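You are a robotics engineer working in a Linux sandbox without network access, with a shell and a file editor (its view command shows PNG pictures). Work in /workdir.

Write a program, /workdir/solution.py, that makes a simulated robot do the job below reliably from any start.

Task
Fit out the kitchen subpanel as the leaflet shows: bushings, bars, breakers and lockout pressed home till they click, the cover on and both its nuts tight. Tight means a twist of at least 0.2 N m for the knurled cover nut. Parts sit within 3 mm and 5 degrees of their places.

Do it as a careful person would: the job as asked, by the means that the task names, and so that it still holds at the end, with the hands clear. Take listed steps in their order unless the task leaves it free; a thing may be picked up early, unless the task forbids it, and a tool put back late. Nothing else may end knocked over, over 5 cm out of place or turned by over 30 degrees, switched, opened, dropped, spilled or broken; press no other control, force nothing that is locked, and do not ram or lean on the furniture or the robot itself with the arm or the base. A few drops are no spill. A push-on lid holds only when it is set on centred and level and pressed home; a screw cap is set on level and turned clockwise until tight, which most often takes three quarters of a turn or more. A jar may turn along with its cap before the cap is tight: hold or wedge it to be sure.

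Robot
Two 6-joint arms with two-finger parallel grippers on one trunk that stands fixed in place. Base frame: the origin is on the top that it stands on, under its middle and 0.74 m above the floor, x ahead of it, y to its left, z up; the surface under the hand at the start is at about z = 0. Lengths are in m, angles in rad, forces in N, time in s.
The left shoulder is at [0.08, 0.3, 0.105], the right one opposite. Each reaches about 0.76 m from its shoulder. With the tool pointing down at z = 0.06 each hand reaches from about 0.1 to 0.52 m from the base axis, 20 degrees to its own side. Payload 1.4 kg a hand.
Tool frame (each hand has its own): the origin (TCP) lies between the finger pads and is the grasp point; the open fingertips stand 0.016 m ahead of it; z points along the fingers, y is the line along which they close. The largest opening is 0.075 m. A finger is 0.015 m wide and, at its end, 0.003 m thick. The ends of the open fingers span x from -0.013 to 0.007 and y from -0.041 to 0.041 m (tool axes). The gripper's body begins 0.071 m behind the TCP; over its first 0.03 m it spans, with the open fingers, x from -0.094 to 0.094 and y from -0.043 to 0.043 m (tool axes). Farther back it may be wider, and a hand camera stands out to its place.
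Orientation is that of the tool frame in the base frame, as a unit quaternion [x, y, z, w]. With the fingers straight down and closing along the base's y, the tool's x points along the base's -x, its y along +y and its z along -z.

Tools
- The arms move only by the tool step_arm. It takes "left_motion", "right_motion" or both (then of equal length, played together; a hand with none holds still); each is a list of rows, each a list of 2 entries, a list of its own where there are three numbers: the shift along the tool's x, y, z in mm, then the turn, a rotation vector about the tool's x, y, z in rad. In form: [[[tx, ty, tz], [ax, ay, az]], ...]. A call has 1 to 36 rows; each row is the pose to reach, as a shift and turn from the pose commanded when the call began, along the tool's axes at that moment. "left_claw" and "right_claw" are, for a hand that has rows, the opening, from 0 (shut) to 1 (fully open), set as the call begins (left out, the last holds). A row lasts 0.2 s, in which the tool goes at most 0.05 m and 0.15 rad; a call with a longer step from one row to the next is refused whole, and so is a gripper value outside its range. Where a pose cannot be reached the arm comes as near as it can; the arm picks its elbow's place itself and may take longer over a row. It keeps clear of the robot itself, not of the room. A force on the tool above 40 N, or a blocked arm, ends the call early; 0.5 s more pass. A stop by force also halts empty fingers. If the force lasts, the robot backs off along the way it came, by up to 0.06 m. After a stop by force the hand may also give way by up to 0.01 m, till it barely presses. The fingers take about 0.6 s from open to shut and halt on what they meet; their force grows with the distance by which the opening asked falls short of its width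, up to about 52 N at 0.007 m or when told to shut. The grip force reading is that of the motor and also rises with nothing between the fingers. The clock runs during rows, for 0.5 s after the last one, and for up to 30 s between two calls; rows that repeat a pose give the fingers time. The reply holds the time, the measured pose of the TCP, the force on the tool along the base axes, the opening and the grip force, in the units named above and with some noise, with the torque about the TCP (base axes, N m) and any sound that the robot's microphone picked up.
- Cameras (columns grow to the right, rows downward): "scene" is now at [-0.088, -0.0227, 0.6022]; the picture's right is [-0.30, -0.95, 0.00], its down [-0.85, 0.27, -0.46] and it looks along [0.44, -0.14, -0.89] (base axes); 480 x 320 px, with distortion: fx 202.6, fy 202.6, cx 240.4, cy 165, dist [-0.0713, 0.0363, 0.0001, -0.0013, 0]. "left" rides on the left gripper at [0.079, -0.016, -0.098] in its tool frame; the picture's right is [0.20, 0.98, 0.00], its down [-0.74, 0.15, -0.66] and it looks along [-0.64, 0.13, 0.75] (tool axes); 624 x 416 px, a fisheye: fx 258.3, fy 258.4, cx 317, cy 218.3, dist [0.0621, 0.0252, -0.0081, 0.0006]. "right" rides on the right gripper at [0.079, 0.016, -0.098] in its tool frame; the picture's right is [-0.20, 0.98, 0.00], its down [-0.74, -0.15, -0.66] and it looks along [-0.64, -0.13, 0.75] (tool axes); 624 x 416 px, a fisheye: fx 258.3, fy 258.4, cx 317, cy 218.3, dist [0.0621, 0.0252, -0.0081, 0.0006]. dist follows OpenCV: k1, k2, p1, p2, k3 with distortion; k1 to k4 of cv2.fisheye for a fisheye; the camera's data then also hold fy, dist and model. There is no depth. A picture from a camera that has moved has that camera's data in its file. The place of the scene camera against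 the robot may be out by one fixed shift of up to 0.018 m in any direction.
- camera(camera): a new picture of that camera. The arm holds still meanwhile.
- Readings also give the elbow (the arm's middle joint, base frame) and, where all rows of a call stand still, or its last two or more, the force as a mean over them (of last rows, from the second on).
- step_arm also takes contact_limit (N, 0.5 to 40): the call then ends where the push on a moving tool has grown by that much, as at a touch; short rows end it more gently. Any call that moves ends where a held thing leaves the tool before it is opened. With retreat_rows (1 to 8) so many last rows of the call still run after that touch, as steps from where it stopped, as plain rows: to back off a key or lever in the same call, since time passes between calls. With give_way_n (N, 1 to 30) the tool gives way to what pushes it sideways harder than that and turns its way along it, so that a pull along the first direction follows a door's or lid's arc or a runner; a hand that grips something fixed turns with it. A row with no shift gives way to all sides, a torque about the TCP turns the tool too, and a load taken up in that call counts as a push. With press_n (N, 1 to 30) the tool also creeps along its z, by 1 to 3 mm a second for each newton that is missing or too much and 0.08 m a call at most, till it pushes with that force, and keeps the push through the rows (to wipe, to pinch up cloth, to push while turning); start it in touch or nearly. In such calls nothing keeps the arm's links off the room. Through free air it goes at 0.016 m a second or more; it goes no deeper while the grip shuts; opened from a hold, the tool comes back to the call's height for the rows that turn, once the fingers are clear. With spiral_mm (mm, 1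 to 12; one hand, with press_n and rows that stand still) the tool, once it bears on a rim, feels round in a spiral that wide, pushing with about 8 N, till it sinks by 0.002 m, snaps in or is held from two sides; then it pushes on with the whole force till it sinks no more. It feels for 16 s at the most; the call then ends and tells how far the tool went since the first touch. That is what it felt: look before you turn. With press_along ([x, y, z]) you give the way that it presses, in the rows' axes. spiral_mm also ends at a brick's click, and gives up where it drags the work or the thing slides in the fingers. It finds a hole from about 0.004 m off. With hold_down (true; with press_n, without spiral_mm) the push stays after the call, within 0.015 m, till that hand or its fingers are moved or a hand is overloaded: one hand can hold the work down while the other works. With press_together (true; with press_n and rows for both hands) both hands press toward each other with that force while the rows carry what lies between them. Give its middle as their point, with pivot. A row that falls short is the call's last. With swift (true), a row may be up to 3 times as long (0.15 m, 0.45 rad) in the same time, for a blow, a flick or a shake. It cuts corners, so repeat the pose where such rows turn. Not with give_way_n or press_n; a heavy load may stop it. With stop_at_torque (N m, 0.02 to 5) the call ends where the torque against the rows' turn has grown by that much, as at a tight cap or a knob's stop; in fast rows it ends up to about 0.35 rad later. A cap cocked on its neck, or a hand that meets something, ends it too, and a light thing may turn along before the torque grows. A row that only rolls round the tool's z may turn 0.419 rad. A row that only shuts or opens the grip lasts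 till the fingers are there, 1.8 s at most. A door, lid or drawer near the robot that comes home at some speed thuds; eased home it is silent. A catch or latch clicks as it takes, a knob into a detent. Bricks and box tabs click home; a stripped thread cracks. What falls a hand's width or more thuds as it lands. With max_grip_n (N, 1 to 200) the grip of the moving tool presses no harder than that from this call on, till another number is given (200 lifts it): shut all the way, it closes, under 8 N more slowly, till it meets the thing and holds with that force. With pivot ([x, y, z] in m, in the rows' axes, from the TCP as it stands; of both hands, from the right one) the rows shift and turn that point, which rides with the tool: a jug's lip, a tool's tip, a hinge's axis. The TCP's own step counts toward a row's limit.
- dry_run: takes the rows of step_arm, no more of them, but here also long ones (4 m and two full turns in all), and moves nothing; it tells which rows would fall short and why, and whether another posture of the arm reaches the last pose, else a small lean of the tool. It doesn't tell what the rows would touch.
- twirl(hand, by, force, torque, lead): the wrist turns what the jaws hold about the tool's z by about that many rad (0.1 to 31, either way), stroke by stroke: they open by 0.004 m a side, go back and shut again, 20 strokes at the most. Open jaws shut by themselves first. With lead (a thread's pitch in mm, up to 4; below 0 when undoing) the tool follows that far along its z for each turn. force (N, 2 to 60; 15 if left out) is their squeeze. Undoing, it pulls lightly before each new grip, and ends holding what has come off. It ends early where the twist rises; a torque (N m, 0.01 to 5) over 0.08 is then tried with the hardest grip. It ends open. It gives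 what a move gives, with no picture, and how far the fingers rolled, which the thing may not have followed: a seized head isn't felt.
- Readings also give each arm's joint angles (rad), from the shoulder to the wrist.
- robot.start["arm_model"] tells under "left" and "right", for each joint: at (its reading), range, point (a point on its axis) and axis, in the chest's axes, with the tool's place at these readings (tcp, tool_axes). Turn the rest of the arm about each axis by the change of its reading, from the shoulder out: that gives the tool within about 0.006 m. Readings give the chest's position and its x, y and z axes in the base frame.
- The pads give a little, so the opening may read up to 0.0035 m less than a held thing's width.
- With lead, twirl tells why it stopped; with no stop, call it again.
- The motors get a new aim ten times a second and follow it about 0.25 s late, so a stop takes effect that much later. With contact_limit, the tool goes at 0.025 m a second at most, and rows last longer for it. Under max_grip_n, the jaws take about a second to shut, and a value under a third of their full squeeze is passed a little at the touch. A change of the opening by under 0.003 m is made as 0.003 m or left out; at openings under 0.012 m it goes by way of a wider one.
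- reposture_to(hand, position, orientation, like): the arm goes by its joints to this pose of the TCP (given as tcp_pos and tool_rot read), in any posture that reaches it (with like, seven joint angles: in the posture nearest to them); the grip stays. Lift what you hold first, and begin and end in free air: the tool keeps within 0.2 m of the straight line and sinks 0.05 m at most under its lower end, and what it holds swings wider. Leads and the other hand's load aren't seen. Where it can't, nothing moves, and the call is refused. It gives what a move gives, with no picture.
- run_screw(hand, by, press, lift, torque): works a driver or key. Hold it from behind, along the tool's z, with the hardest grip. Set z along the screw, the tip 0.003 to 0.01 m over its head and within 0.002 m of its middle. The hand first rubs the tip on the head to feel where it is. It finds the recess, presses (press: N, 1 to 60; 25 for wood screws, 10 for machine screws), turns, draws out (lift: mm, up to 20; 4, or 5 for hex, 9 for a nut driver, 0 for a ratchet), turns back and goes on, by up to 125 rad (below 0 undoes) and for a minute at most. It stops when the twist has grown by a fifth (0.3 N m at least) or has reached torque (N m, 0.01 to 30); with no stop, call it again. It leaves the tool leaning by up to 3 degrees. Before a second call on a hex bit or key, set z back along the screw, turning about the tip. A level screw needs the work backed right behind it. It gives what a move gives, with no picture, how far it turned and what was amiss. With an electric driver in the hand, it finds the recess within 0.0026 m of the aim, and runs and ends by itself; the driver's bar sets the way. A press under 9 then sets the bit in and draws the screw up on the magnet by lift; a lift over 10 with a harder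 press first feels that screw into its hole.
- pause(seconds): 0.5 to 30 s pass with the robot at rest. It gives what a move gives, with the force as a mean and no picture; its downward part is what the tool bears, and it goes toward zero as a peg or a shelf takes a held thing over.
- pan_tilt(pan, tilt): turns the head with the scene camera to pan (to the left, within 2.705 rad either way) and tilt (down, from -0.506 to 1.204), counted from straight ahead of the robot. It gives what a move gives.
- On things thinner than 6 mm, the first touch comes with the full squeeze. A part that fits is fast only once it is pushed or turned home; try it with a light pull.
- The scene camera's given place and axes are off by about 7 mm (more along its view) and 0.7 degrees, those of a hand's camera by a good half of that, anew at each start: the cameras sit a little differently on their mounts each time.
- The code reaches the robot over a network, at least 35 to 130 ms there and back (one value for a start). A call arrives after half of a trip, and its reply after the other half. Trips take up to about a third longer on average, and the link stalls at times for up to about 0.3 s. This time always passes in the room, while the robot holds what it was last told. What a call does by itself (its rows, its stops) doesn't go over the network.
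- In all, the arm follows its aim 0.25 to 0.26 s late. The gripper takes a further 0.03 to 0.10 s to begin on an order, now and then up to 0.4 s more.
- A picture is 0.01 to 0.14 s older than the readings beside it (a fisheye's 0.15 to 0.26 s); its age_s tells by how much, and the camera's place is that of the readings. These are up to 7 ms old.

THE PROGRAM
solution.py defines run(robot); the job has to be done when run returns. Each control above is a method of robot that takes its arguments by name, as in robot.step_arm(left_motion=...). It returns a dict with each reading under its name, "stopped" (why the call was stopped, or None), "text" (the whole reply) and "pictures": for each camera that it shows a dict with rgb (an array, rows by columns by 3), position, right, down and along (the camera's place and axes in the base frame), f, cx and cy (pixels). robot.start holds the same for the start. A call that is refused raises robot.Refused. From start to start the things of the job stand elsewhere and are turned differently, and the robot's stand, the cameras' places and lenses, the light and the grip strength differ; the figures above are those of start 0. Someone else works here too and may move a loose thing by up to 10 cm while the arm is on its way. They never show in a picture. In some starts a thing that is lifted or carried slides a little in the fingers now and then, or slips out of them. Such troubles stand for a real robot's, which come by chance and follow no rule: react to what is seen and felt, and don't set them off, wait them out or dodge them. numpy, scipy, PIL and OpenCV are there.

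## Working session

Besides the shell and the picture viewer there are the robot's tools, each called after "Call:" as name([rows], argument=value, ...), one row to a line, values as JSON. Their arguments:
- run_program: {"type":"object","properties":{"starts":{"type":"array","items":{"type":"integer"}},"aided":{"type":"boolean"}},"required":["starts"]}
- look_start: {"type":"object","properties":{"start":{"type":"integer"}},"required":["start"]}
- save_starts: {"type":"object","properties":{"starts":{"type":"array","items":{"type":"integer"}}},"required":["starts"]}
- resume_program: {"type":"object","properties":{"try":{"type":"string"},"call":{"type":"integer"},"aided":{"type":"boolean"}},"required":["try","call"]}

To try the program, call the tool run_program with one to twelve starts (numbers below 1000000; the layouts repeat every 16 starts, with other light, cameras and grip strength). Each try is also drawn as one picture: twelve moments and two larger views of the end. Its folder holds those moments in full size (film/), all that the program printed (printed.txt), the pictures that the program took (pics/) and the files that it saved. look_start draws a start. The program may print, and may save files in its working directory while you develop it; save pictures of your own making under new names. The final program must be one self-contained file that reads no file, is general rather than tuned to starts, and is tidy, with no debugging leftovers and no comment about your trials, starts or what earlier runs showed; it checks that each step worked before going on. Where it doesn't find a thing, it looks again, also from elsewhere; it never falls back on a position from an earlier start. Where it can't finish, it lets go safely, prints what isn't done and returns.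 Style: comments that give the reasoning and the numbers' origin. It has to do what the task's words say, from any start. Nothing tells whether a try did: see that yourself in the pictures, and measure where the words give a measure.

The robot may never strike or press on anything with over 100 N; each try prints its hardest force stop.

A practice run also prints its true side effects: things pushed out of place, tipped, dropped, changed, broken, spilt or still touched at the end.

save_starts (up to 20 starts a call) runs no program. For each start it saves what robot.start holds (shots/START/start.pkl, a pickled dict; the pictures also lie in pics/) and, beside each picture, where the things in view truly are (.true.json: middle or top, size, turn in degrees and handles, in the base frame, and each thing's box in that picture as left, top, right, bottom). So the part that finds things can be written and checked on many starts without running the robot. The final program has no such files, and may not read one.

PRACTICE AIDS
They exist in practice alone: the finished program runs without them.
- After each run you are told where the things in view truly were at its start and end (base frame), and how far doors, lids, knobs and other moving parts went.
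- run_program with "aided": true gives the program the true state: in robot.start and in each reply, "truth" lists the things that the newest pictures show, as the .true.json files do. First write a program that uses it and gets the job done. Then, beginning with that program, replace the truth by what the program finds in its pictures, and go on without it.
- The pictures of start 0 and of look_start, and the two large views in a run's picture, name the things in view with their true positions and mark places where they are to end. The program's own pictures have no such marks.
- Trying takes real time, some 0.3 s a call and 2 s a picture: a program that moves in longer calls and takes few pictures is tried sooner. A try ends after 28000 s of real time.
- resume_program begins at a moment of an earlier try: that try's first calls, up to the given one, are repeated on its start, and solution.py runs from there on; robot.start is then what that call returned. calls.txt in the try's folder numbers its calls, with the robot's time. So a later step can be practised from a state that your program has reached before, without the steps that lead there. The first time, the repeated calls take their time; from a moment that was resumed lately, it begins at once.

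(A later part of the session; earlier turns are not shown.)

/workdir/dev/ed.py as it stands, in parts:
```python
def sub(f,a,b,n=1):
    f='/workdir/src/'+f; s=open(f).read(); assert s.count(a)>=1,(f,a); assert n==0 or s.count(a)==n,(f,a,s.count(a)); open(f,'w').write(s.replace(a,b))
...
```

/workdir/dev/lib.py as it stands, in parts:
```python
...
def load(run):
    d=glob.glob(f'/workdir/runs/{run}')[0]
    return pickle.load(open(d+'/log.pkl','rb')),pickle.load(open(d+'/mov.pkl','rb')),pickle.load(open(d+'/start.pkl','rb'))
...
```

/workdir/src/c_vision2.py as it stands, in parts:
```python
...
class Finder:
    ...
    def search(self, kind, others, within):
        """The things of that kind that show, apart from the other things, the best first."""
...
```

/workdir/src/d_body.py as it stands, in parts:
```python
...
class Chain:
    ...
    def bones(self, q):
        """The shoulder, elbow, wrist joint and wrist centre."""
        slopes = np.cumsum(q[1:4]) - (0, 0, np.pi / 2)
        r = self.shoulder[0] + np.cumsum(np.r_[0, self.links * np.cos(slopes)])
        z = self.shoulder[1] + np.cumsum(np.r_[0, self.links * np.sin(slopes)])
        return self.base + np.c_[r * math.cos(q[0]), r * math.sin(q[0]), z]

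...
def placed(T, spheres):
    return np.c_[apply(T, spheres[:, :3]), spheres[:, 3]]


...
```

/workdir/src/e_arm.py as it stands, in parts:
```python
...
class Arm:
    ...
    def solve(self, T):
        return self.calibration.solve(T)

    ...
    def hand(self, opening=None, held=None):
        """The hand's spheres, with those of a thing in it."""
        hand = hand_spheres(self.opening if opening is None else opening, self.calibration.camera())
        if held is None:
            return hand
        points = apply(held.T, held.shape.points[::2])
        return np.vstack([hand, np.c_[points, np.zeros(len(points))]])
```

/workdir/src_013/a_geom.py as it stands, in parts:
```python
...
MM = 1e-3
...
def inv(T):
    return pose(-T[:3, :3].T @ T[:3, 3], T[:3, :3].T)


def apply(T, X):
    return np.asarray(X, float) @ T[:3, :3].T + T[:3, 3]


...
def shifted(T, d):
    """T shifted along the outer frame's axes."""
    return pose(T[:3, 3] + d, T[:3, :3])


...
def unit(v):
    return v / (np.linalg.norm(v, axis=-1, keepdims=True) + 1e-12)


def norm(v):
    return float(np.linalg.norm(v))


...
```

```bash
cd /workdir && cat dev/lib.py dev/t9.py dev/t38.py dev/t31.py dev/sum.py dev/ed.py; python - <<'E'
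import pickle,collections,re
d=pickle.load(open('runs/016_start21/dry.pkl','rb'))
print(len(d)); 
c=collections.Counter(re.sub(r'-?[\d.]+','N',t)[:260] for o,T,t in d)
for k,v in c.most_common(8): print(v,k)
print(d[0][2])
E
```

```text
import os,sys,pickle,json,glob,time
os.environ['OMP_NUM_THREADS']='1'; os.environ['OPENBLAS_NUM_THREADS']='1'
for _f in sorted(glob.glob('/workdir/src/*.py')): exec(compile(open(_f).read(),_f,'exec'))
np.set_printoptions(suppress=True,linewidth=190,precision=3)
TW=np.array([1000]*3+[1/DEG]*3)
NAME={'subpanel cover':'cover','cable bushing':'bushing','white neutral bar':'neutral','green ground bar':'ground','wide main breaker':'main','yellow topped breaker':'yellow','blue topped breaker':'blue','white topped breaker':'white','knurled cover nut':'nut'}
def start(s): return pickle.load(open(f'/workdir/shots/{s}/start.pkl','rb'))
def truth(s):
    th={}
    for c in ('scene','left','right'):
        for t in json.load(open(f'/workdir/shots/{s%16}/pics/000_{c}.true.json'))['things']:
            if t['name'] in NAME: th[(NAME[t['name']],tuple(t['centre']))]=t['yaw']+90
    return [Thing(k[0],flat(k[1][0],k[1][1],v*DEG)) for k,v in th.items()]
def draw(view,things,sc=2,gamma=0.75,pts=()):
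    im=cv2.resize(view.rgb[...,::-1],None,fx=sc,fy=sc,interpolation=cv2.INTER_CUBIC); im=np.clip((np.maximum(im,0)/255.)**gamma*270,0,255).astype(np.uint8)
    for t in things:
        P=view.outline(t,[o for o in things if o is not t])[0]
        for u in view.pixel(apply(t.T,P)): cv2.circle(im,tuple(((u+0.5)*sc-0.5).round().astype(int)),1 if sc>3 else 0,(255,0,255),-1)
    for u in pts: cv2.circle(im,tuple(((u+0.5)*sc-0.5).round().astype(int)),1 if sc>3 else 0,(0,255,255),-1)
    return np.ascontiguousarray(im[::-1,::-1] if view.lens.fisheye else im)
def tile(ims,cols,out='/workdir/tmp/a.png',names=None):
    ims=[np.ascontiguousarray(i) for i in ims]
    for i,n in zip(ims,names or []): cv2.putText(i,str(n),(4,14),0,0.5,(0,255,255),1)
    h=max(i.shape[0] for i in ims); w=max(i.shape[1] for i in ims)
    ims=[cv2.copyMakeBorder(i,0,h-i.shape[0],0,w-i.shape[1],0) for i in ims]
    while len(ims)%cols: ims.append(np.zeros_like(ims[0]))
    cv2.imwrite(out,np.vstack([np.hstack(ims[i:i+cols]) for i in range(0,len(ims),cols)]))
class FakeRobot:
    def __init__(self,st): self.start=st
def dev_picture(*a): pass
def dev_print(*a): print(*a)
def dev_tag(*a): pass
def dev_checkpoint(*a): pass
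def dev_move(*a): pass
def load(run):
    d=glob.glob(f'/workdir/runs/{run}')[0]
    return pickle.load(open(d+'/log.pkl','rb')),pickle.load(open(d+'/mov.pkl','rb')),pickle.load(open(d+'/start.pkl','rb'))
def view_from(arms,e,cal=None):
    a=arms[e['side']]; a.q=e['q']; a.opening=e['w']; a.calibration.values=e['cal'] if cal is None else cal
    return a.view_of(e['pic'])
def labelled():
    for e in pickle.load(open('/workdir/tmp/set.pkl','rb')):
        v=View(e['pic'],e['place']); v.free=e['free']
        loose=[]
        for k,T,sh in e['loose']:
            t=Thing(k,T); t.sh=sh; loose.append(t)
        yield e,v,[Thing(k,T) for k,T in e['fixed']],loose
def dev_candidate(*a): pass
def world_of(run,i):
    """the World at picture i: fitted steps are read from dev.txt"""
    import re
    log,mov,st=load(run); arms={k:Arm(FakeRobot(st),k) for k in ('left','right')}; return log,arms,fitted_at(run)
def fitted_at(run):
    import re
    out=[]; k=None
    for l in open(glob.glob(f'/workdir/runs/{run}')[0]+'/dev.txt'):
        if '=====' in l: k=int(l.split('=====')[1].split()[0])
        if 'DONE' in l: out.append((int(re.search(r' p(\d+)',l).group(1)),k))
    return out
def box_at(log,arms,fitted,i):
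    w=World(list(arms.values())); w.box=Thing('box',log[min(i,len(log)-1)]['things'][0][1])
    for p,k in fitted:
        if p<=i: w.add_to_box(STEPS[k])
    return w
def residual_picture(v,t,others,sc=3,gamma=0.6,reach=3):
    im=draw(v,[],sc,gamma)[::-1,::-1].copy(); P,N,step,w=v.outline(t,others); uv=v.pixel(apply(t.T,P)); off,cl=v.find_edges(uv,N,step,reach)
    for u,n,o,c in zip(uv,N,off,cl):
        p=tuple(((u+0.5)*sc-0.5).round().astype(int)); good=c>0.25 and abs(o)<0.9
        cv2.circle(im,p,1 if sc<5 else 2,(0,255,0) if good else (255,0,255) if c>0.25 else (0,0,255),-1)
        if c>0.25 and not good: cv2.line(im,p,tuple(((u+o*n+0.5)*sc-0.5).round().astype(int)),(255,255,0),1)
    return im[::-1,::-1].copy()
_BOXES={}
def box_shape(fitted):
    key=tuple(fitted)
    if key not in _BOXES:
        w=World([]); w.box=Thing('box',np.eye(4))
        for k in fitted: w.add_to_box(STEPS[k])
        _BOXES[key]=w.box.shape
    return _BOXES[key]
def set2():
    for e in pickle.load(open('/workdir/tmp/set2.pkl','rb')):
        v=View(e['pic'],e['place']); v.free=e['free']
        yield e,v,Thing('box',e['box'],box_shape(e['fitted'])),[Thing(*t) for t in e['things']],[Thing(*t) for t in e['held']]
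def dev_trouble(t): print('TROUBLE',t)
def job_for(s):
    job=Job(FakeRobot(start(s))); w=job.world; b,l=pickle.load(open('/workdir/tmp/layouts2.pkl','rb'))[s]
    w.box,w.leaflet,w.loose=Thing('box',b),Thing('leaflet',l),truth(s); return job
exec(open('/workdir/dev/lib.py').read())
for s in [int(a) for a in sys.argv[1:]] or range(16):
    job=job_for(s); w=job.world; out=[]; t0=time.time()
    for stp in STEPS[:-1]:
        then=job.cost_of_fitting(stp)
        ways = [(job.right, then), (job.right, lambda grasp: FERRY_COST + 0.3), (job.left, lambda grasp: FERRY_COST + 0.3)]
        parts=w.of_kind(stp.kind)
        if not parts: out.append('?'+stp.kind); w.add_to_box(stp); continue
        plans = [(grasp.cost, part, k, grasp) for part in parts for k,(arm, after) in enumerate(ways) if (grasp := best_grasp(arm, part, job.obstacles(arm, part), after))]
        if plans:
            c,part,k,g=min(plans,key=lambda p:p[0])
            out.append(f"{stp.kind[:3]}{['',':R',':L'][k]}{GRIPS[stp.kind].index(g.grip) or ''}:{np.arccos(-g.hold[2,2]):.1f}/{norm(twist_to(g.hold,g.reach)[3:]):.1f}".replace(':0.0/0.0','').replace('0.','.'))
        else:
            part=parts[0]; t1=time.time(); r=[(a.side,job.plan_rake(a,part)) for a in job.arms]
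            out.append(f"[{stp.kind} {part.T[:2,3]} r={min(norm((part.T[:3,3]-a.chain.base)) for a in job.arms):.3f} rake {[(s_,p[2],round(np.arccos(-p[0][2,2]),1),p[3][:2]) for s_,p in r if p]} {time.time()-t1:.0f}s]")
        w.loose.remove(part); w.add_to_box(stp)
    print(s,' '.join(out),round(time.time()-t0),flush=True)
from lib import *
def why(job,arm,part,grasps,n=8):
    O=job.obstacles(arm,part); rows=[]
    for g in grasps:
        T=part.T@g.reach; q=arm.solve(T); op=opening_for(g.grip,g.grip.play); hand=arm.hand(op); sp=arm.spheres(q,hand)
        sl=min(arm.chain.slack(q),arm.slack(raised(T,0.006)))
        if sl<-0.05: continue
        c=min((clearance(sp,[t]),t.kind) for t in O); own=[arm.chain.own_room(arm.solve(raised(T,h)),hand)*1000 for h in (0,0.04,0.08)]
        sc=min((sl-0.06)*200,c[0]*1000,own[0],lowest(sp[sp[:,3]>0])*1000)
        rows.append((sc,f"  {arm.side} face {facing(T)/DEG:.0f} lean {np.arcsin(-g.hold[2,0]):.2f} slack {sl:.2f} clear {c[0]*1000:.0f} {c[1]} own {np.round(own)} low {lowest(sp[sp[:,3]>0])*1000:.0f} q {q.round(2)}"))
    for r in sorted(rows,reverse=True)[:n]: print(r[1])
if __name__=='__main__':
  for s,kind,xy in ((1,'bushing',(0.132,-0.349)),(14,'bushing',(0.151,-0.306)),(10,"bushing",(0.175,-0.31)),(7,"bushing",(0.187,-0.324)),(2,'bushing',(0.197,-0.277)),(4,'bushing',(0.264,-0.354)),(15,'nut',(0.443,-0.093))):
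    job=job_for(s); w=job.world; w.loose=[p for p in truth(s) if p.kind!='bushing' or norm(p.T[:2,3]-xy)<0.01]
    if kind=='nut':
        w.loose=w.of_kind('nut')
        for stp in STEPS[:14]: w.add_to_box(stp)
    part=min(w.loose,key=lambda p:norm(p.T[:2,3]-xy)); print(s,kind,xy,'in box axes',apply(inv(w.box.T),part.T[:3,3]))
    for arm in job.arms: why(job,arm,part,GRASPS[kind],3)
from lib import *
d=pickle.load(open('../runs/014_start21/dry.pkl','rb'))
log,mov,st=load('014_start21')
class R: start=st
arm=Arm(R,'right'); hand=arm.hand(0.045); ch=arm.chain
A=mov[-1]['aim']
G=np.r_[np.zeros(752),np.ones(42),[2,2],3,[4]*5].astype(int)
def feats(T):
    q=ch.solve(T); sp=placed(T,hand); b=ch.bones(q)
    ax=np.linspace(b[0],b[1],27); g=(np.linalg.norm(sp[:,None,:3]-ax,axis=2)-sp[:,3:]); i,j=np.unravel_index(g.argmin(),g.shape)
    u=unit(b[1]-b[0]); side=np.array([-np.sin(q[0]),np.cos(q[0]),0]); n=np.cross(side,u)
    p=sp[i,:3]-b[0]
    mast=(np.linalg.norm(sp[:,:2]-(-0.03,0),axis=1)-sp[:,3]).min()
    return g.min()*1000,G[i],p@u*1000,p@n*1000,p@side*1000,mast*1000,q[1]
B=[];O=[]
for q,T,t in d:
    if 'at its end' in t: continue
    m=re.search(r'short by ([\d.]+) m and ([\d.]+) rad',t)
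    if m:
        tw=twist_to(A,T); f1=float(m.group(1))/norm(tw[:3]); f2=float(m.group(2))/norm(tw[3:])
        if abs(f1-f2)<0.1: B.append(feats(blend(A,T,1-f1))+(f1,))
    else: O.append(feats(T))
B=np.array(B);O=np.array(O); print(len(B))
B=B[B[:,5]>70]
for g in range(5):
    b=B[B[:,1]==g]; b=b[np.argsort(-b[:,0])]; o=O[O[:,1]==g]; o=o[np.argsort(o[:,0])]
    print('group',g,len(b),'boundary gap',b[:,0].round().astype(int)); print('  top:',b[:6,[0,2,3,4]].round().astype(int).tolist()); print('  ok:',o[:8,[0,2,3,4]].round().astype(int).tolist())
import sys,glob,re
# sum.py run... : the noteworthy lines;  sum.py run a b : all lines (but noise) between times a and b
def clean(l):
    l=re.sub(r",? ?'stops so far[^']*'","",l.rstrip())
    if 'note' in l and (l.endswith('None []') or 'changed by as much' in l): return None
    l=l.replace('; the commanded pose is now the measured one','').replace(' (right hand)','').replace(' (the readings are from after the stop)','').replace('hand out of reach, approached as far as the arm can','OOR')
    return re.sub(r'  +',' ',l)
args=sys.argv[1:]
span=None
if len(args)==3 and args[1].isdigit() and '_' in args[0]: span=(int(args[1]),int(args[2])); args=args[:1]
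for r in args:
  for d in sorted(glob.glob(f'/workdir/runs/{r}'+('' if '_' in r else '*'))):
    print('##',d.split('/')[-1]); head=None; n=0
    for l in open(d+'/dev.txt'):
        l=clean(l)
        if not l: continue
        if span:
            m=re.match(r'\[(\d+)s',l)
            if not m or span[0]<=int(m.group(1))<=span[1]: print(l[:210])
            continue
        if '=====' in l: head=' '.join(l.split('=====')[1].split()[:2]); n=0; continue
        if 'DONE' in l and l.endswith('1'): continue
        if not re.search('TROUBLE|SLID|note|spiral$|Trace|Error|on top|DONE|UNSEEN|GAVE UP|FINISHED|raked|File',l) or re.search(r"heard: (snap|click)'\]$|torque",l): continue
        n+=1
        if n>14 and not re.search('GAVE|FINISHED|Error|File',l): continue
        print((f'<{head}> ' if head else '   ')+l[:140]); head=None
def sub(f,a,b,n=1):
    f='/workdir/src/'+f; s=open(f).read(); assert s.count(a)>=1,(f,a); assert n==0 or s.count(a)==n,(f,a,s.count(a)); open(f,'w').write(s.replace(a,b))
def between(f,a,b,new):
    f='/workdir/src/'+f; s=open(f).read(); assert s.count(a)==1,(f,a,s.count(a)); i=s.index(a); j=s.index(b,i+1) if b else len(s); open(f,'w').write(s[:i]+new+s[j:])
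690
55 every row is in reach
34 right hand would fall short: row N, N, N, N, N, N, N, N, N, N (row N: the arm would meet the robot's body; short by N m and N rad; no clear posture reaches the last pose from here; it does with the tool turned by [N, N, N] rad about the base axes)
30 right hand would fall short: row N, N, N, N, N, N, N, N (row N: the arm would meet the robot's body; short by N m and N rad; no clear posture reaches the last pose from here; it does with the tool turned by [N, N, N] rad about the base axes)
29 right hand would fall short: row N, N, N, N, N, N, N, N, N, N, N, N (row N: the arm would meet the robot's body; short by N m and N rad; no clear posture reaches the last pose from here; it does with the tool turned by [N, N, N] rad about the base axes)
26 right hand would fall short: row N, N, N, N, N, N, N, N, N (row N: the arm would meet the robot's body; short by N m and N rad; no clear posture reaches the last pose from here; it does with the tool turned by [N, N, N] rad about the base axes)
24 right hand would fall short: row N, N, N, N, N, N, N, N, N, N, N, N, N (row N: the arm would meet the robot's body; short by N m and N rad; no clear posture reaches the last pose from here; it does with the tool turned by [N, N, N] rad about the base axes)
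23 right hand would fall short: row N, N, N, N, N, N, N, N, N, N, N, N, N, N, N, N (row N: the arm would meet the robot's body; short by N m and N rad; no clear posture reaches the last pose from here; it does with the tool turned by [N, N, N] rad about the base 
23 right hand would fall short: row N, N, N, N, N, N, N, N, N, N, N (row N: the arm would meet the robot's body; short by N m and N rad; no clear posture reaches the last pose from here; it does with the tool turned by [N, N, N] rad about the base axes)
right hand would fall short: row 18, 19, 20, 21, 22, 23, 24, 25, 26, 27, 28, 29, 30, 31, 32, 33, 34, 35 (row 18: the arm would meet the robot's body; short by 0.005 m and 0.0 rad; no clear posture reaches the last pose from here)
```

```bash
cd /workdir && cat src/c_vision.py src/c_vision2.py
```

```text
# ----------------------------------------------------------------------------
# Seeing: a shape is laid over a picture and moved until its edges lie on the
# picture's edges.  That gives its pose against the camera to a few tenths of a
# millimetre, whatever the arm's readings are worth.
# ----------------------------------------------------------------------------

class Thing:
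    """A shape at a pose in the base frame."""

    def __init__(self, kind, T, shape=None):
        self.kind, self.T, self.shape = kind, T, shape or SHAPES[kind]
        self.seen_in = None  # the view that its pose comes from
        self.facing = 0.0    # how much better it has fitted this way round than turned about
        self.shunned = []    # ways of facing the hand in which the part wasn't seen or was missed

    def at(self, T):
        return Thing(self.kind, T, self.shape)

    @property
    def middle(self):
        return apply(self.T, self.shape.middle)

    def distance(self, points):
        return self.shape.distance(apply(inv(self.T), points))


# share: how many of the edge points that should show were found; count: how many should show.
Fit = namedtuple("Fit", "T information share count")
Trace = namedtuple("Trace", "depth thing solid tint")


class View:
    """A picture, where its camera is believed to be, and which pixels the hand leaves free."""

    def __init__(self, pic, place):
        self.lens, self.place = Lens(pic), place
        self.rgb = pic["rgb"].astype(np.float32)
        self.light = tint(cv2.GaussianBlur(self.rgb, (0, 0), 0.8))[..., 0]
        self.free = np.ones(self.rgb.shape[:2], np.uint8)
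        if self.lens.fisheye:  # its picture is a disc as wide as the frame
            self.free = cv2.circle(0 * self.free, self.lens.c.round().astype(int), self.lens.size[0] // 2 - 6, 1, -1)

    def pixel(self, X):
        return self.lens.pixel(apply(inv(self.place), X))

    def rays(self, uv):
        return self.lens.ray(uv) @ self.place[:3, :3].T

    def hide(self, points, rim=2):
        """Marks what a convex body with these points hides."""
        hull = cv2.convexHull(self.pixel(points).round().astype(np.int32))
        cv2.fillConvexPoly(self.free, hull, 0)
        cv2.polylines(self.free, [hull], True, 0, 2 * rim)

    def inside(self, X):
        X = apply(inv(self.place), X)
        uv = self.lens.pixel(X)
        return (X[:, 2] > 0.3 * np.linalg.norm(X, axis=1)) & (uv > 2).all(1) & (uv < np.subtract(self.lens.size, 3)).all(1)

    def shows(self, X):
        ok = self.inside(X)
        u, v = self.pixel(X[ok]).round().astype(int).T
        ok[ok] = self.free[v, u] > 0
        return ok

    def trace(self, things, uv):
        """What the pixels should show if the things stood on the bare bench."""
        rays, eye, n = self.rays(uv), self.place[:3, 3], len(uv)
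        out = Trace(np.full(n, np.inf), np.full(n, -1), np.zeros(n, int), np.tile(tint(COLOURS["wood"]), (n, 1)))
        for i, thing in enumerate(things):
            to = thing.middle - eye
            near = np.flatnonzero(to @ to - np.maximum(rays @ to, 0) ** 2 < thing.shape.radius ** 2)
            if len(near):
                depth, solid, face = thing.shape.cast(apply(inv(thing.T), eye), rays[near] @ thing.T[:3, :3])
                first = depth < out.depth[near]
                near, solid = near[first], solid[first]
                out.depth[near], out.thing[near], out.solid[near] = depth[first], i, solid
                out.tint[near] = thing.shape.tint[solid] - thing.shape.shade[solid] * (face[first, None] != 2)
        return out

    def normals(self, X, D):
        """The pixels of edge points, the normals of their edges, and how broadside the edges are seen."""
        uv = self.pixel(X)
        along = (self.pixel(X + 1e-4 * D) - uv) / 1e-4
        broad = np.linalg.norm(along, axis=1) * np.linalg.norm(X - self.place[:3, 3], axis=1) / self.lens.f[0]
        return uv, unit(along)[:, ::-1] * (-1, 1), broad

    def outline(self, thing, others):
        """The thing's edge points that should show as a step in colour:
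        points, normals in the picture, the steps, and weights."""
        eye = self.place[:3, 3]
        edges = thing.shape.edges(apply(inv(thing.T), eye))
        shown = self.shows(apply(thing.T, edges[0]))
        P, D, K, weight = (column[shown] for column in edges)
        X = apply(thing.T, P)
        uv, N, broad = self.normals(X, D @ thing.T[:3, :3].T)
        hits = self.trace([thing] + others, np.vstack([uv + s * N for s in (-0.3, 0.3, -1.6, 1.6)]))
        depth, which, solid, colour = (a.reshape(4, len(P), *a.shape[1:]) for a in hits)
        own = (which[:2] == 0) & (solid[:2] == K)
        hidden = ~own & (depth[:2] < np.linalg.norm(X - eye, axis=1) - 3 * MM)
        # The lens blurs edges that lie close together into one step, of which this edge must make a fair part.
        own_step, step = colour[1] - colour[0], colour[3] - colour[2]
        alone = np.linalg.norm(step - own_step, axis=1) < 0.5 * np.linalg.norm(step, axis=1)
        # A mere change of shade carries a gleam and shifts with the light.
        mere_shade = np.abs(own_step[:, 1:]).max(1) + np.maximum(np.abs(own_step[:, 0]) - SHADE, 0) < 1e-3
        ok = own.any(0) & ~hidden.any(0) & (broad > 0.3) & (np.linalg.norm(step, axis=1) > 0.17) \
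            & (alone | ~mere_shade & ((own_step * step).sum(1) > 0.35 * (step ** 2).sum(1)))
        # Bare metal mirrors the room, so only the picture can tell on which side of its edge it is brighter.
        shiny = thing.shape.shiny[K] & ok
        if shiny.any():
            before, after = (map_coordinates(self.light, (uv + s * N)[shiny].T[::-1], order=1, mode="nearest") for s in (-2, 2))
            step[shiny, 0] = after - before
            step[shiny] = unit(step[shiny] + 1e-6) * np.maximum(np.linalg.norm(step[shiny], axis=1, keepdims=True), 0.25)
        return P[ok], N[ok], step[ok], (weight * np.minimum(1, broad) * np.where(alone & (shiny | ~mere_shade), 1, 0.3))[ok]

    def find_edges(self, uv, N, step, reach):
        """Along each normal: how far off the expected step in colour lies, and how clear it is."""
        s = np.arange(-reach - 1.5, reach + 1.6, 0.5)
        profile = 0
        for aside in (-1, 0, 1):
            at = (uv[:, None] + s[:, None] * N[:, None] + aside * (N[:, None, ::-1] * (1, -1))).astype(np.float32)
            profile = profile + cv2.remap(self.rgb, at, None, cv2.INTER_CUBIC, borderMode=cv2.BORDER_REPLICATE) / 3
        colour, s, i = tint(np.maximum(profile, 0)), s[2:-2], np.arange(len(uv))
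        # The lens spreads an edge so that about 0.45 of a sure step lies within two pixels.
        rise = np.einsum("nsc,nc->ns", colour[:, 4:] - colour[:, :-4], step / (0.45 * (step ** 2).sum(1) + 1e-9)[:, None])
        peak = np.pad((rise[:, 1:-1] >= rise[:, :-2]) & (rise[:, 1:-1] > rise[:, 2:]), ((0, 0), (1, 1)))
        score = peak * np.clip(rise, 0, 1) * np.exp(-0.5 * (s / reach) ** 2)
        j = score.argmax(1)
        # In logs the peak leans to the dark side, so the edge is placed by the plain values.
        across = profile[i, np.minimum(j + 5, len(s) + 3)] - profile[i, np.maximum(j - 1, 0)]
        plain = np.einsum("nsc,nc->ns", profile[:, 4:] - profile[:, :-4], across)
        mass = np.maximum(plain - 0.5 * plain[i, j, None], 0) * (np.abs(s - s[j, None]) <= 1.6)
        found = (score[i, j] > 0.12) & (mass.sum(1) > 0)
        return (mass * s).sum(1) / (mass.sum(1) + 1e-9), found * np.clip(rise[i, j], 0, 1)

    def adjust(self, T, spread, outline, reaches):
        """Moves the pose T, known to within `spread` (a twist of sigmas), onto the picture's edges,
        seeking them within ever fewer pixels."""
        start, prior = T, np.diag(np.asarray(spread, float) ** -2.0)
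        fit = Fit(T, np.zeros((6, 6)), 0.0, 0)
        for reach in reaches:
            P, N, step, weight = outline(T)
            if len(P) < 10:
                return Fit(T, np.zeros((6, 6)), 0.0, len(P))
            local = inv(self.place) @ T
            X = apply(local, P)
            off, clear = self.find_edges(self.lens.pixel(X), N, step, reach)
            A = np.einsum("na,nak->nk", N, self.lens.slope(X)) @ local[:3, :3]
            J, d = np.c_[A, np.cross(P, A)], np.zeros(6)
            # An edge is good to half a pixel, but neighbours err alike: count 60 points at most.
            trust, weight = weight, weight * clear * min(1, 60 / weight.sum()) / 0.5 ** 2
            for scale in reach * np.array([1.0, 0.6, 0.4, 0.3, 0.3]):
                w = weight / (1 + ((off - J @ d) / scale) ** 2) ** 2
                information = (J.T * w) @ J
                d = np.linalg.solve(information + prior, J.T @ (w * off) + prior @ twist_to(T, start))
            T = moved(T, d)
            fit = Fit(T, information, float(np.average((np.abs(off - J @ d) < 0.9) & (clear > 0.25), weights=trust)), len(P))
        return fit

    def fit(self, thing, others, spread, reaches=(6, 4, 2.5, 2)):
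        """The steps at a bar's end are a few mm apart and easily taken for one another, so a bar gets several starts."""
        shifts = np.array([0, -3.5, 3.5, -7, 7] if thing.kind in BARS else [0]) * MM
        fits = [self.adjust(thing.T @ pose((0, y, 0)), spread, lambda T: self.outline(thing.at(T), others), reaches) for y in shifts]
        return max(fits, key=lambda fit: fit.share - 5 * abs(twist_to(thing.T, fit.T)[1]))

    def edges_on(self, thing, others):
        """Like `outline`, but the edges that this very picture shows on the thing, screws and print included."""
        root = np.sqrt(cv2.GaussianBlur(self.rgb, (0, 0), 0.8) + 12)  # in roots the grain is the same everywhere
        gy, gx = np.gradient(root, axis=(0, 1))
        strength = np.sqrt((gx * gx + gy * gy).sum(2))
        v, u = np.nonzero((strength > 0.16) & (self.free > 0))
        turn = np.arctan2(2 * (gx * gy).sum(2), (gx * gx - gy * gy).sum(2))[v, u] / 2
        uv, N = np.c_[u, v].astype(float), np.c_[np.cos(turn), np.sin(turn)]

        def beside(image, s):
            return map_coordinates(image, (uv + s * N).T[::-1], order=1, mode="nearest")

        ridge = strength[v, u] > np.maximum(beside(strength, -1), beside(strength, 1))
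        uv, N = uv[ridge], N[ridge]
        step = np.stack([beside(channel, 2) - beside(channel, -2) for channel in np.moveaxis(tint(root ** 2 - 12), 2, 0)], 1)
        off, clear = self.find_edges(uv, N, step, 1.5)
        uv = uv + off[:, None] * N
        sides = [self.trace([thing] + others, uv + s * N) for s in (-2.5, 0, 2.5)]
        depth = np.min([np.where(side.thing == 0, side.depth, np.inf) for side in sides], 0)
        ok = np.isfinite(depth) & (clear > 0.5) & (np.abs(off) < 1)
        P = apply(inv(thing.T), self.place[:3, 3] + self.rays(uv[ok]) * depth[ok, None])
        return P, N[ok], step[ok], np.minimum(1, np.linalg.norm(step[ok], axis=1) / 0.3)


def spread_of(shift, height, tilt, turn):
    """Sigmas of a pose, from mm and degrees."""
    return np.array([shift * MM, shift * MM, height * MM, tilt * DEG, tilt * DEG, turn * DEG])


# ----------------------------------------------------------------------------
# Finding: patches of a thing's colour give places to try; there its whole
# colouring is matched for a rough pose, which the edge fit then has to confirm.
# ----------------------------------------------------------------------------

BENCH = np.array([(0.0, -0.78), (0.75, 0.48)])  # the bench top ahead of the robot: least and greatest x, y

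# For each kind: the colour that gives it away, that patch's middle and width (mm), the angle after
# which it looks the same (degrees), and how far its middle may be from where the patch seems to be.
Mark = namedtuple("Mark", "colour middle width period span")
MARKS = dict(box=Mark("green", (-30, -52, 22), 30, 360, 30), cover=Mark("label", (-68, 0, 3), 30, 360, 24),
             bushing=Mark("orange", (0, 0, 16), 26, 0, 9), nut=Mark("brass", (0, 0, 9), 22, 0, 9),
             neutral=Mark("white", (0, 0, 10), 14, 180, 33), ground=Mark("green", (0, 0, 8), 14, 180, 33),
             lockout=Mark("red", (0, 0, 14), 20, 180, 21), main=Mark("black", (0, 0, 40), 50, 360, 30),
             yellow=Mark("yellow", (0, 0, 51), 24, 360, 21), blue=Mark("blue", (0, 0, 51), 24, 360, 21),
             white=Mark("white", (0, 0, 40), 28, 360, 30))
BREAKERS, BARS = ("main", "yellow", "blue", "white"), ("neutral", "ground")
FEW = 28  # fewer edge points than this can't tell whether a thing is there


def grid(xs, ys):
    return np.stack(np.meshgrid(xs, ys, indexing="ij"), -1).reshape(-1, 2)


def on_bench(xy):
    return ((xy >= BENCH[0]) & (xy <= BENCH[1])).all(-1)


def overlap(thing, others):
    """Whether the thing's core, at its middle's height or just above the bench, lies where another thing already is."""
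    core = apply(thing.T, thing.shape.middle + np.outer((-0.6, -0.3, 0, 0.3, 0.6), thing.shape.half * (1, 1, 0)))
    return any(other.distance(np.vstack([core, core * (1, 1, 0) + UP * (other.T[2, 3] + MM)])).min()
               < (15 if other.kind == "leaflet" else 2) * MM for other in others)


class Finder:
    """Looks for things in one view."""

    def __init__(self, view):
        self.view, self.maps = view, {}
        # Brightness and colour cast differ from picture to picture; the bench's wood is the standard.
        rgb = cv2.GaussianBlur(view.rgb, (0, 0), 0.7)
        spots = np.c_[grid(*np.linspace(*BENCH, 90).T), np.zeros(90 * 90)]
        u, v = view.pixel(spots[view.shows(spots)]).round().astype(int).T
        wood = rgb[v, u][np.linalg.norm((tint(rgb[v, u]) - tint(COLOURS["wood"]))[:, 1:], axis=1) < 0.22]
        self.tint = tint(rgb * (np.divide(COLOURS["wood"], np.median(wood, axis=0)) if len(wood) > 50 else 1))

    def likeness(self, colour):
        """From 0 to 1 for each pixel: how well it passes for that material, lit or in shade.
        Saturation changes with the light far more than hue does."""
        if colour not in self.maps:
            level, a, b = tint(COLOURS[colour])
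            strength = math.hypot(a, b)
            light, x, y = np.moveaxis(self.tint, -1, 0)
            darkest = level - (0.3 if colour in ("white", "paper") else 0.6)  # darker white would be grey
            off = ((light - np.clip(light, darkest, level + 0.3)) / 0.12) ** 2 \
                + (((a * x + b * y) / strength - strength) / (0.05 + 0.19 * strength)) ** 2 \
                + ((a * y - b * x) / strength / (0.05 + 0.06 * strength)) ** 2
            self.maps[colour] = np.float32(1 / (1 + (off / 3) ** 2))
        return self.maps[colour]

    def evidence(self, colour, X):
        """For each point: up to 1 where it shows in that colour, down to -1 where bare wood shows, 0 if hidden."""
        if ("evidence", colour) not in self.maps:
            own = self.likeness(colour)
            wood = self.likeness("wood")
            self.maps["evidence", colour] = (own - 0.3 * (1 - own) - 0.7 * wood * (1 - own)) * self.view.free
        uv = self.view.pixel(X).astype(np.float32)
        return cv2.remap(self.maps["evidence", colour], uv, None, cv2.INTER_LINEAR, borderValue=0)

    def patches(self, kind, others, most=6, within=np.inf):
        """Middles of the clearest patches of the kind's colour that none of the other things explains."""
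        mark, cell = MARKS[kind], 4 * MM
        xs, ys = (np.arange(a, b, cell) for a, b in BENCH.T)
        X = np.c_[grid(xs, ys), np.full(len(xs) * len(ys), mark.middle[2] * MM)]
        level = np.zeros(len(X), np.float32)
        eye = self.view.place[:3, 3]
        behind = eye + (X - eye) * eye[2] / (eye[2] - X[0, 2])  # beyond the bench there is wall, as pale as a part
        seen = np.flatnonzero(self.view.shows(X) & on_bench(behind[:, :2]) & (np.linalg.norm(X - eye, axis=1) < within))
        uv = self.view.pixel(X[seen])
        u, v = uv.round().astype(int).T
        level[seen] = self.likeness(mark.colour)[v, u] * (1 - 0.7 * self.likeness("wood")[v, u])
        coloured = level[seen] > 0.15
        if coloured.any():
            level[seen[coloured]] *= self.view.trace(others, uv[coloured]).thing < 0
        level = cv2.GaussianBlur(level.reshape(len(xs), len(ys)), (0, 0), 0.35 * mark.width * MM / cell).ravel()
        found = []
        while len(found) < most and level.max() > 0.17:
            found.append(X[level.argmax()])
            level[np.linalg.norm(X - found[-1], axis=1) < (mark.span + mark.width / 2) * MM] = 0
        return found

    def pattern(self, thing, others):
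        """Points on the thing's visible skin and just outside its outline, in its own axes, by colour."""
        view, eye = self.view, self.view.place[:3, 3]
        uv = view.pixel(apply(thing.T, thing.shape.points))
        cell = max(1.0, np.sqrt(np.ptp(uv, axis=0).prod() / (3000 if thing.shape.radius > 0.1 else 350)))
        us, vs = (np.arange(a - 2.5 * cell, b + 2.5 * cell, cell) for a, b in zip(uv.min(0), uv.max(0)))
        uv = grid(us, vs)
        hits, clear = view.trace([thing] + others, uv), view.trace([thing], uv).thing < 0
        skin = hits.thing == 0
        ring = clear & (hits.thing < 0) & (cv2.dilate(np.uint8(skin).reshape(len(us), -1), np.ones((5, 5))).ravel() > 0)
        depth = np.where(skin, hits.depth, norm(thing.middle - eye))
        P = apply(inv(thing.T), eye + view.rays(uv) * depth[:, None])
        colours = np.array([s.colour for s in thing.shape.solids])[hits.solid * skin]
        return {c: P[skin & (colours == c)] for c in set(colours[skin])}, P[ring]

    def match(self, thing, others, shifts):
        """How well the thing's colouring fits at each level shift of its pose, from -1 to 1."""
        (skin, ring), key = self.pattern(thing, others), MARKS[thing.kind].colour
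        if not skin:
            return np.full(len(shifts), -1.0)
        total, weights = 0, 0
        for colour, P in skin.items():  # a small patch of its own colour tells more than its size
            weight = np.sqrt(len(P)) * (2 if colour == key else 1)
            total += weight * self.evidence(colour, apply(thing.T, P[::1 + len(P) // 150]) + shifts[:, None]).mean(1)
            weights += weight
        if len(ring) == 0:
            return total / weights
        spill = self.evidence(key, apply(thing.T, ring[::1 + len(ring) // 150]) + shifts[:, None])
        return total / weights - np.maximum(spill, 0).mean(1)

    def poses_at(self, kind, patch, others, turns=None):
        """The likeliest upright poses, each with its match, of a thing whose mark is near that patch."""
        mark = MARKS[kind]
        steps = np.linspace(-1, 1, 11) * mark.span * MM
        shifts = np.c_[grid(steps, steps), np.zeros(len(steps) ** 2)]
        found = []
        for yaw in np.arange(-mark.period / 2, mark.period / 2 + 1e-3 * (not mark.period), 12) * DEG if turns is None else turns:
            T = flat(*(patch - rot(UP * yaw) @ mark.middle * MM)[:2], yaw)
            scores = self.match(Thing(kind, T), others, shifts)
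            found.append((scores.max(), shifted(T, shifts[scores.argmax()])))
        best = []
        for score, T in sorted(found, key=lambda f: -f[0]):
            if all(abs(wrap(yaw_of(T) - yaw_of(other), mark.period * DEG)) > 20 * DEG for _, other in best):
                best.append((score, T))
        return [(score, T) for score, T in best[:3] if score > best[0][0] - 0.15]

    def confirm(self, kind, T, others, height=3):
        """Fits the edges from a rough pose.  Returns a mark out of 1 for edges and colouring, and the fit."""
        fit = self.view.fit(Thing(kind, T), others, spread_of(6, height, 1, 10), (7, 5, 3, 2, 2))
        match = self.match(Thing(kind, fit.T), others, np.zeros((1, 3)))[0] if fit.count >= FEW else 0.0
        return (2 * fit.share + match) / 3 * np.clip(match / 0.25, 0, 1), fit

    def best_of(self, kind, poses, others):
        return max((self.confirm(kind, T, others) for T in poses), key=lambda tried: tried[0], default=(0.0, None))

    def face(self, thing, others):
        """A breaker's ends differ only by its handle and screw, so the evidence of views is added up."""
        if thing.kind in BREAKERS and thing.facing < 0.25:
            (mark, fit), (turned, other) = (self.confirm(thing.kind, thing.T @ flat(0, 0, a), others) for a in (0, np.pi))
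            thing.facing += (mark - turned) * min(1.0, fit.count / 200) ** 2
            if thing.facing < 0:
                thing.T, thing.facing = other.T, -thing.facing

    def refind(self, thing, others):
        """Whether a known thing is there (above 0) or gone (below 0), and its fit.  From one posture to the next it
        seems to move some mm.  In shade its colours may fail to match, so many good edges will do alone."""
        def surety(tried):
            mark, fit = tried
            return max(min(mark - 0.42, fit.share - 0.45), (fit.share - 0.72) if fit.count >= 45 else -1)

        best = self.confirm(thing.kind, thing.T, others)
        if surety(best) < 0.2:
            mark = MARKS[thing.kind]
            turns = yaw_of(thing.T) + (np.array([-12, 0, 12]) * DEG if mark.period else np.zeros(1))
            poses = [T for _, T in self.poses_at(thing.kind, apply(thing.T, np.array(mark.middle) * MM), others, turns)]
            best = max([best] + [self.confirm(thing.kind, T, others) for T in poses], key=surety)
        return surety(best), best[1]

    def search(self, kind, others, within):
        """The things of that kind that show, apart from the other things, the best first."""
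        found = []
        for patch in self.patches(kind, others, within=within):
            around = others + [thing for _, thing in found]
            mark, fit = self.best_of(kind, [T for match, T in self.poses_at(kind, patch, around) if match > 0.05], around)
            if mark > 0.56 and fit.count >= 45 and not overlap(Thing(kind, fit.T), around):
                found.append((mark, Thing(kind, fit.T)))
        return [thing for _, thing in sorted(found, key=lambda f: -f[0])]

    def leaflet(self, box):
        """The leaflet stands behind the box: its pale lower margin, with wood before and beside it."""
        slant = SHAPES["leaflet"].lean
        edge = [(0, y, z) for y in np.linspace(-0.2, 0.2, 30) for z in (0.003, 0.009)]
        sides = [(0, y, z) for y in (-0.207, -0.2, 0.2, 0.207) for z in np.linspace(0.01, 0.25, 14)]
        around = [(x, y, 0) for y in np.linspace(-0.22, 0.22, 30) for x in (-0.006, -0.018)]
        around += [(0, y, z) for y in (-0.23, -0.217, 0.217, 0.23) for z in np.linspace(0.0, 0.1, 12)]
        places = apply(box.T, np.c_[grid(np.arange(0.11, 0.31, 0.005), np.arange(-0.2, 0.12, 0.006)), np.zeros(40 * 54)])
        hidden = copy.copy(self.view)
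        hidden.free = self.view.free.copy()
        hidden.hide(apply(box.T, box.shape.points), 1)
        paper = (self.likeness("paper") * (self.tint[..., 0] > tint(COLOURS["wood"])[0]) - self.likeness("wood")) * hidden.free
        best = (-np.inf, None)
        for yaw in yaw_of(box.T) + np.arange(-25, 26, 2.5) * DEG:
            inner, outer = (cv2.remap(paper, self.view.pixel(np.array(P) @ slant @ rot(UP * yaw).T + places[:, None])
                                      .astype(np.float32), None, cv2.INTER_LINEAR).mean(1) for P in (edge + sides, around))
            k = (inner - outer).argmax()
            best = max(best, (inner[k] - outer[k], flat(*places[k, :2], yaw)), key=lambda b: b[0])
        return best
```

```bash
cd /workdir/dev && cat > t39.py <<'E'
from lib import *
import collections
d=pickle.load(open('../runs/016_start21/dry.pkl','rb'))
log,mov,st=load('016_start21')
class R: start=st
arm=Arm(R,'right'); ch=arm.chain
B=[];OK=[]; c=collections.Counter()
for op,Ts,t in d:
    m=re.search(r'\(row (\d+): ([^;]*); short by ([\d.]+) m and ([\d.]+) rad',t)
    if not m:
        c[t[:40]]+=1
        if t.startswith('every'): OK.append((op,Ts[-1]))
        continue
    k=int(m.group(1))-1; c[(m.group(2),k<2,m.group(3),m.group(4)) if k>=2 else 'early']+=1
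    if k>=2 and 'body' in m.group(2):
        o=unit(Ts[0][:3,3]-Ts[-1][:3,3])
        B.append((op,shifted(Ts[k],o*float(m.group(3))),o))
if __name__=='__main__':
    for k,v in c.most_common(14): print(v,k)
    print(len(B),len(OK))
    print('shoulder',ch.shoulder,ch.links,ch.base)
    rows=[]
    for op,T,o in B:
        q=ch.solve(T); hand=arm.hand(op); sp=placed(T,hand); b=ch.bones(q)
        ax=np.linspace(b[0],b[1],27); g=(np.linalg.norm(sp[:,None,:3]-ax,axis=2)-sp[:,3:]); i,j=np.unravel_index(g.argmin(),g.shape)
        rows.append((op*1000,g.min()*1000,*hand[i]*1000,j,q[1],T[2,3]*1000,np.hypot(*(T[:2,3]-ch.base[:2]))*1000,q[5]))
    rows=np.array(rows)
    print(np.percentile(rows[:,1],[0,5,25,50,75,95,100]))
    for r in rows[np.argsort(rows[:,1])][::14]: print(r.round(1))
E
python t39.py
```

```text
310 ("the arm would meet the robot's body", False, '0.004', '0.0')
163 ("the arm would meet the robot's body", False, '0.003', '0.0')
141 ("the arm would meet the robot's body", False, '0.005', '0.0')
55 every row is in reach
21 early
614 55
shoulder [0.02  0.105] [0.264 0.252 0.074] [ 0.06 -0.3   0.  ]
[13.969 22.07  33.79  40.018 46.658 60.657 72.057]
[ 35.   14.  -17.   60.  -83.   13.    0.    2.   44.1 114.    0.8]
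[ 45.   19.9   0.   60.  -83.   13.    0.    2.   79.2 127.    0.4]
[ 45.   21.6   0.   60.  -83.   13.    0.    2.2  22.9 118.    1. ]
[ 35.   23.9   0.   60.  -83.   13.    0.    1.7  25.5  95.    0.7]
[ 45.   24.9   0.  -60.  -83.   13.    0.    2.2  39.4 127.   -0.9]
[ 45.   26.5   0.   60.  -83.   13.    0.    2.2  41.1 122.    1.3]
[  0.   28.2   0.   60.  -83.   13.    1.    1.8  24.9  75.    1.1]
[ 35.   29.5 -17.  -60.  -83.   13.    0.    2.1  29.5 123.   -1.7]
[ 45.   30.6 -34.   60.  -83.   13.    0.    2.2  44.6 120.    1.4]
[ 45.   31.4   0.   60.  -83.   13.    0.    2.3  16.1 135.    1.5]
[ 35.   32.5   0.   60.  -83.   13.    1.    2.1  47.1 111.    1.3]
[  0.   33.8   0.  -60.  -83.   13.    0.    2.2  57.9 114.   -0.2]
[ 45.   34.4   0.  -60.  -83.   13.    0.    2.4  24.2 118.   -0.8]
[  45.    35.2   84.5   17.5 -103.7   21.     4.     1.8   48.2  121.    -0.2]
[  75.    36.1   84.5   17.5 -103.7   21.     5.     1.7   43.4  129.     0.3]
[ 45.   36.8   0.  -60.  -83.   13.    0.    2.5  34.5 122.   -0.5]
[  45.    37.4   98.7   20.5 -120.3   12.     2.     1.8   27.5  172.     0.2]
[  45.    38.    84.5   17.5 -103.7   21.     7.     1.4   39.5   93.    -0.1]
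[  45.    38.4   98.7   20.5 -120.3   12.     6.     2.2  113.5  162.     0.2]
[ 75.   38.7   0.   60.  -83.   13.    0.    2.   19.  125.    1.1]
[ 35.   39.2   0.   60.  -83.   13.    2.    1.8  44.2  91.    1.5]
[   0.    39.5   98.7   20.5 -120.3   12.     6.     2.1   66.8  155.    -0. ]
[ 45.   40.1   0.  -60.  -83.   13.    0.    2.2  22.9 141.   -0.8]
[  45.    40.5   84.5   17.5 -103.7   21.     2.     1.7   33.4  151.    -0.1]
[  0.   41.1   0.   60.  -83.   13.    5.    2.3  96.6  84.    1.2]
[  75.    41.7   98.7   20.5 -120.3   12.     4.     1.6   16.6  152.     0.3]
[  45.    42.4   84.5   17.5 -103.7   21.     1.     2.    27.4  148.    -0.2]
[ 45.   42.9 -17.   60.  -83.   13.    3.    1.7  42.5  92.    1.2]
[ 45.   43.6   0.  -60.  -83.   13.    0.    1.8  24.3 108.   -1.5]
[  45.    44.1   34.3   10.2 -125.2   12.     0.     2.3   17.3  140.    -0.6]
[  35.    44.9   84.5   17.5 -103.7   21.     0.     2.2   29.2  172.     0.6]
[  45.    45.4   98.7   20.5 -120.3   12.     0.     2.3   36.8  198.     0.5]
[  45.    46.1   84.5   17.5 -103.7   21.     1.     2.1   28.3  135.     0.6]
[  0.   46.8   7.  -12.6 -23.4   0.    0.    2.   84.4  76.   -1. ]
[ 45.   47.3   7.   39.  -33.    0.    0.    1.5  47.3  78.    0.7]
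[ 75.   47.7 -34.   60.  -83.   13.    0.    2.   40.3 126.    1.8]
[ 75.   48.1   7.   57.9 -42.6   0.    0.    1.7  43.5 100.    0.9]
[ 45.   48.6 -26.1  39.  -33.    0.    0.    1.9  65.9  98.    1.4]
[ 75.   49.7   7.   59.2 -45.8   0.    0.    1.5  28.2  82.    0.6]
[   0.    52.2   66.5   15.4 -122.8   12.     0.     2.    17.6  183.     0.5]
[ 35.   55.3   0.  -60.  -83.   13.    0.    2.   25.  117.   -0.7]
[ 45.   58.2   0.  -60.  -83.   13.    0.    2.   20.9 164.   -0.9]
[  75.    62.7   84.5   17.5 -103.7   21.     4.     1.6   23.3  124.    -0.3]
[  0.   65.5   0.   60.  -83.   13.    0.    2.2  31.5 181.    1.2]
```

```bash
cd /workdir/dev && cat > t40.py <<'E'
from t39 import *
# body frame data
def prep(op,T):
    q=ch.solve(T); b=ch.bones(q); Ti=inv(T); return op,apply(Ti,b[0]),apply(Ti,b[1]),apply(Ti,ch.base),Ti[:3,2],q
D=[prep(op,T) for op,T,o in B]
OP=np.array([x[0] for x in D]); S=np.array([x[1] for x in D]); E=np.array([x[2] for x in D]); Q=np.array([x[5] for x in D]); BS=np.array([x[3] for x in D]); Z=np.array([x[4] for x in D])
def seg(C,A,Bb):  # C n,k,3
    v=(Bb-A)[:,None]; t=np.clip(((C-A[:,None])*v).sum(2)/(v*v).sum(2),0,1); return np.linalg.norm(C-A[:,None]-t[...,None]*v,axis=2),t
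def gaps(P,mv):
    C=P[None,:,:3]+np.outer(OP/2,mv)[...,None]*(0,1,0); d,t=seg(C,S,E); return d-P[:,3],t
rng=np.random.default_rng(int(sys.argv[1]))
P=np.array([(0,0,0,50),(0,0,0,50),(7,15,-40,50),(7,-15,-40,50),(-40,15,-40,50),(-40,-15,-40,50),(-40,30,-85,65),(-40,-30,-85,65),(85,17,-104,62),(-40,0,-130,90),(40,10,-120,60)],float)*MM
mv=np.array([1,-1,1,-1,1,-1,0,0,0,0,0])
def fit(P,mv):
    P0=P.copy()
    f=lambda x: np.r_[gaps(x.reshape(-1,4),mv)[0].min(1)/MM,(x-P0.ravel())/0.03]
    r=least_squares(f,P.ravel(),loss='soft_l1',x_scale=1e-3,max_nfev=60); return r.x.reshape(-1,4),r.cost
P,c=fit(P,mv)
for it in range(14):
    k=rng.integers(len(P)); P2=P.copy(); P2[k]+=rng.normal(0,0.02,4)*(1,1,1,0.3); P2,c2=fit(P2,mv)
    if c2<c: P,c=P2,c2
g,t=gaps(P,mv); k=g.argmin(1); e=g.min(1)/MM
print(c,np.percentile(e,[0,2,10,50,90,98,100]))
for i in range(len(P)): print((P[i]*1000).round(1),mv[i],(k==i).sum(),np.std(e[k==i]).round(1) if (k==i).any() else '', (t[k==i,i]==0).sum())
pickle.dump((P,mv),open(f'../tmp/own{sys.argv[1]}.pkl','wb'))
for i in np.argsort(-abs(e))[:12]: print(round(e[i],1),k[i],t[i,k[i]].round(2),OP[i],Q[i].round(2),(S[i]*1000).round())
E
(python t40.py 1 & python t40.py 2 > /tmp/o2; wait; cat /tmp/o2)
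```

```text
1726.928731074765 [-22.069 -10.152  -4.377   0.011   6.603  19.968  29.278]
[ 7.2  7.1 -8.4 50.2] 1 19 1.4 18
[ -4.8  -0.1 -11.   62.5] -1 15 5.0 15
[  1.2  13.  -59.1  62.8] 1 87 5.0 74
[ -7.6 -17.6 -60.2  64.6] -1 110 7.5 99
[-62.1  50.6 -42.9  46.2] 1 20 9.1 13
[-97.2  61.8 294.   81.7] -1 0  0
[-31.9   0.4 -81.3  89.4] 0 45 3.7 44
[-11.4 -39.7 -82.9  58.7] 0 50 5.6 46
[  81.9   18.9 -115.4   64.7] 0 212 4.1 39
[ -33.3   -3.8 -272.7  147.9] 0 20 9.1 0
[ 116.6 -103.8  -75.5   44.9] 0 36 7.6 1
29.3 2 0.01 0.035 [-0.58  1.56 -2.09 -0.01  0.03  1.2 ] [  3. 109. -11.]
28.6 3 0.0 0.045 [-1.63  1.87 -2.34  0.35  0.36 -1.07] [  -6. -128.  -91.]
26.3 3 0.0 0.035 [-1.17  1.41 -2.14  0.1   0.05 -1.04] [  17. -117.  -29.]
25.9 9 0.28 0.0 [-1.08  2.25 -2.47  0.59  0.59  1.18] [  25.  113. -135.]
25.4 9 0.38 0.075 [-1.38  2.1  -2.42  0.53  0.44 -1.44] [ -47. -135. -122.]
24.9 3 0.02 0.045 [-1.05  1.55 -2.09 -0.08 -0.17 -1.74] [ -34. -105.   -4.]
24.5 7 0.0 0.045 [-1.38  1.81 -2.39  0.41  0.43 -0.93] [   8. -118. -105.]
24.2 3 0.0 0.0 [-1.14  1.55 -2.12 -0.04 -0.07 -1.13] [  9. -89. -11.]
23.9 8 0.19 0.045 [-1.74  1.93 -2.41  0.44  0.68 -0.36] [  60.  -81. -118.]
23.4 3 0.0 0.075 [-1.17  2.22 -2.43  0.45  0.21 -1.41] [ -36. -123. -109.]
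-22.1 4 0.0 0.045 [-0.52  1.88 -2.25  0.02  0.13  1.8 ] [-48.  92. -37.]
20.5 3 0.0 0.035 [-1.22  1.63 -2.21  0.11  0.16 -1.18] [ -18. -117.  -41.]
1664.72716567498 [-20.998  -9.491  -4.144  -0.029   6.555  17.832  28.473]
[ 2.7 -0.4 -8.  57.5] 1 22 1.4 22
[ -7.5 -17.4 -60.2  64.9] -1 115 7.5 98
[ -2.5   9.6 -58.9  66.9] 1 98 3.8 86
[-135.4  214.6 -255.6    9.9] -1 0  0
[-150.6  173.9   82.3  185.1] 1 11 8.2 9
[-114.2  -72.7   51.7   97.3] -1 4 1.0 4
[-32.2  -0.7 -81.8  90.2] 0 52 3.6 51
[ -7.3 -38.1 -80.7  57.8] 0 39 4.6 37
[  81.9   18.8 -115.2   64.8] 0 213 4.2 38
[ -39.5    1.  -282.6  156.9] 0 22 8.4 0
[ 122.6 -110.8  -70.8   53.5] 0 38 7.6 1
28.5 1 0.0 0.045 [-1.63  1.87 -2.34  0.35  0.36 -1.07] [  -6. -128.  -91.]
26.2 1 0.0 0.045 [-1.38  1.81 -2.39  0.41  0.43 -0.93] [   8. -118. -105.]
26.1 1 0.0 0.035 [-1.17  1.41 -2.14  0.1   0.05 -1.04] [  17. -117.  -29.]
25.8 9 0.4 0.075 [-1.38  2.1  -2.42  0.53  0.44 -1.44] [ -47. -135. -122.]
24.1 7 0.0 0.035 [-1.59  2.16 -2.43  0.37  0.41 -1.2 ] [ -29. -114. -103.]
24.0 1 0.0 0.0 [-1.14  1.55 -2.12 -0.04 -0.07 -1.13] [  9. -89. -11.]
23.9 8 0.19 0.045 [-1.74  1.93 -2.41  0.44  0.68 -0.36] [  60.  -81. -118.]
23.4 1 0.0 0.075 [-1.17  2.22 -2.43  0.45  0.21 -1.41] [ -36. -123. -109.]
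-21.0 4 0.0 0.075 [-0.73  1.64 -2.06 -0.06  0.13  1.77] [-46. 116.  -1.]
20.4 1 0.0 0.035 [-1.22  1.63 -2.21  0.11  0.16 -1.18] [ -18. -117.  -41.]
19.9 1 0.0 0.045 [-1.26  1.83 -2.24  0.21  0.01 -1.3 ] [ -10. -125.  -57.]
18.5 1 0.0 0.045 [-1.07  2.08 -2.43  0.4   0.17 -1.21] [ -14. -112. -103.]
```

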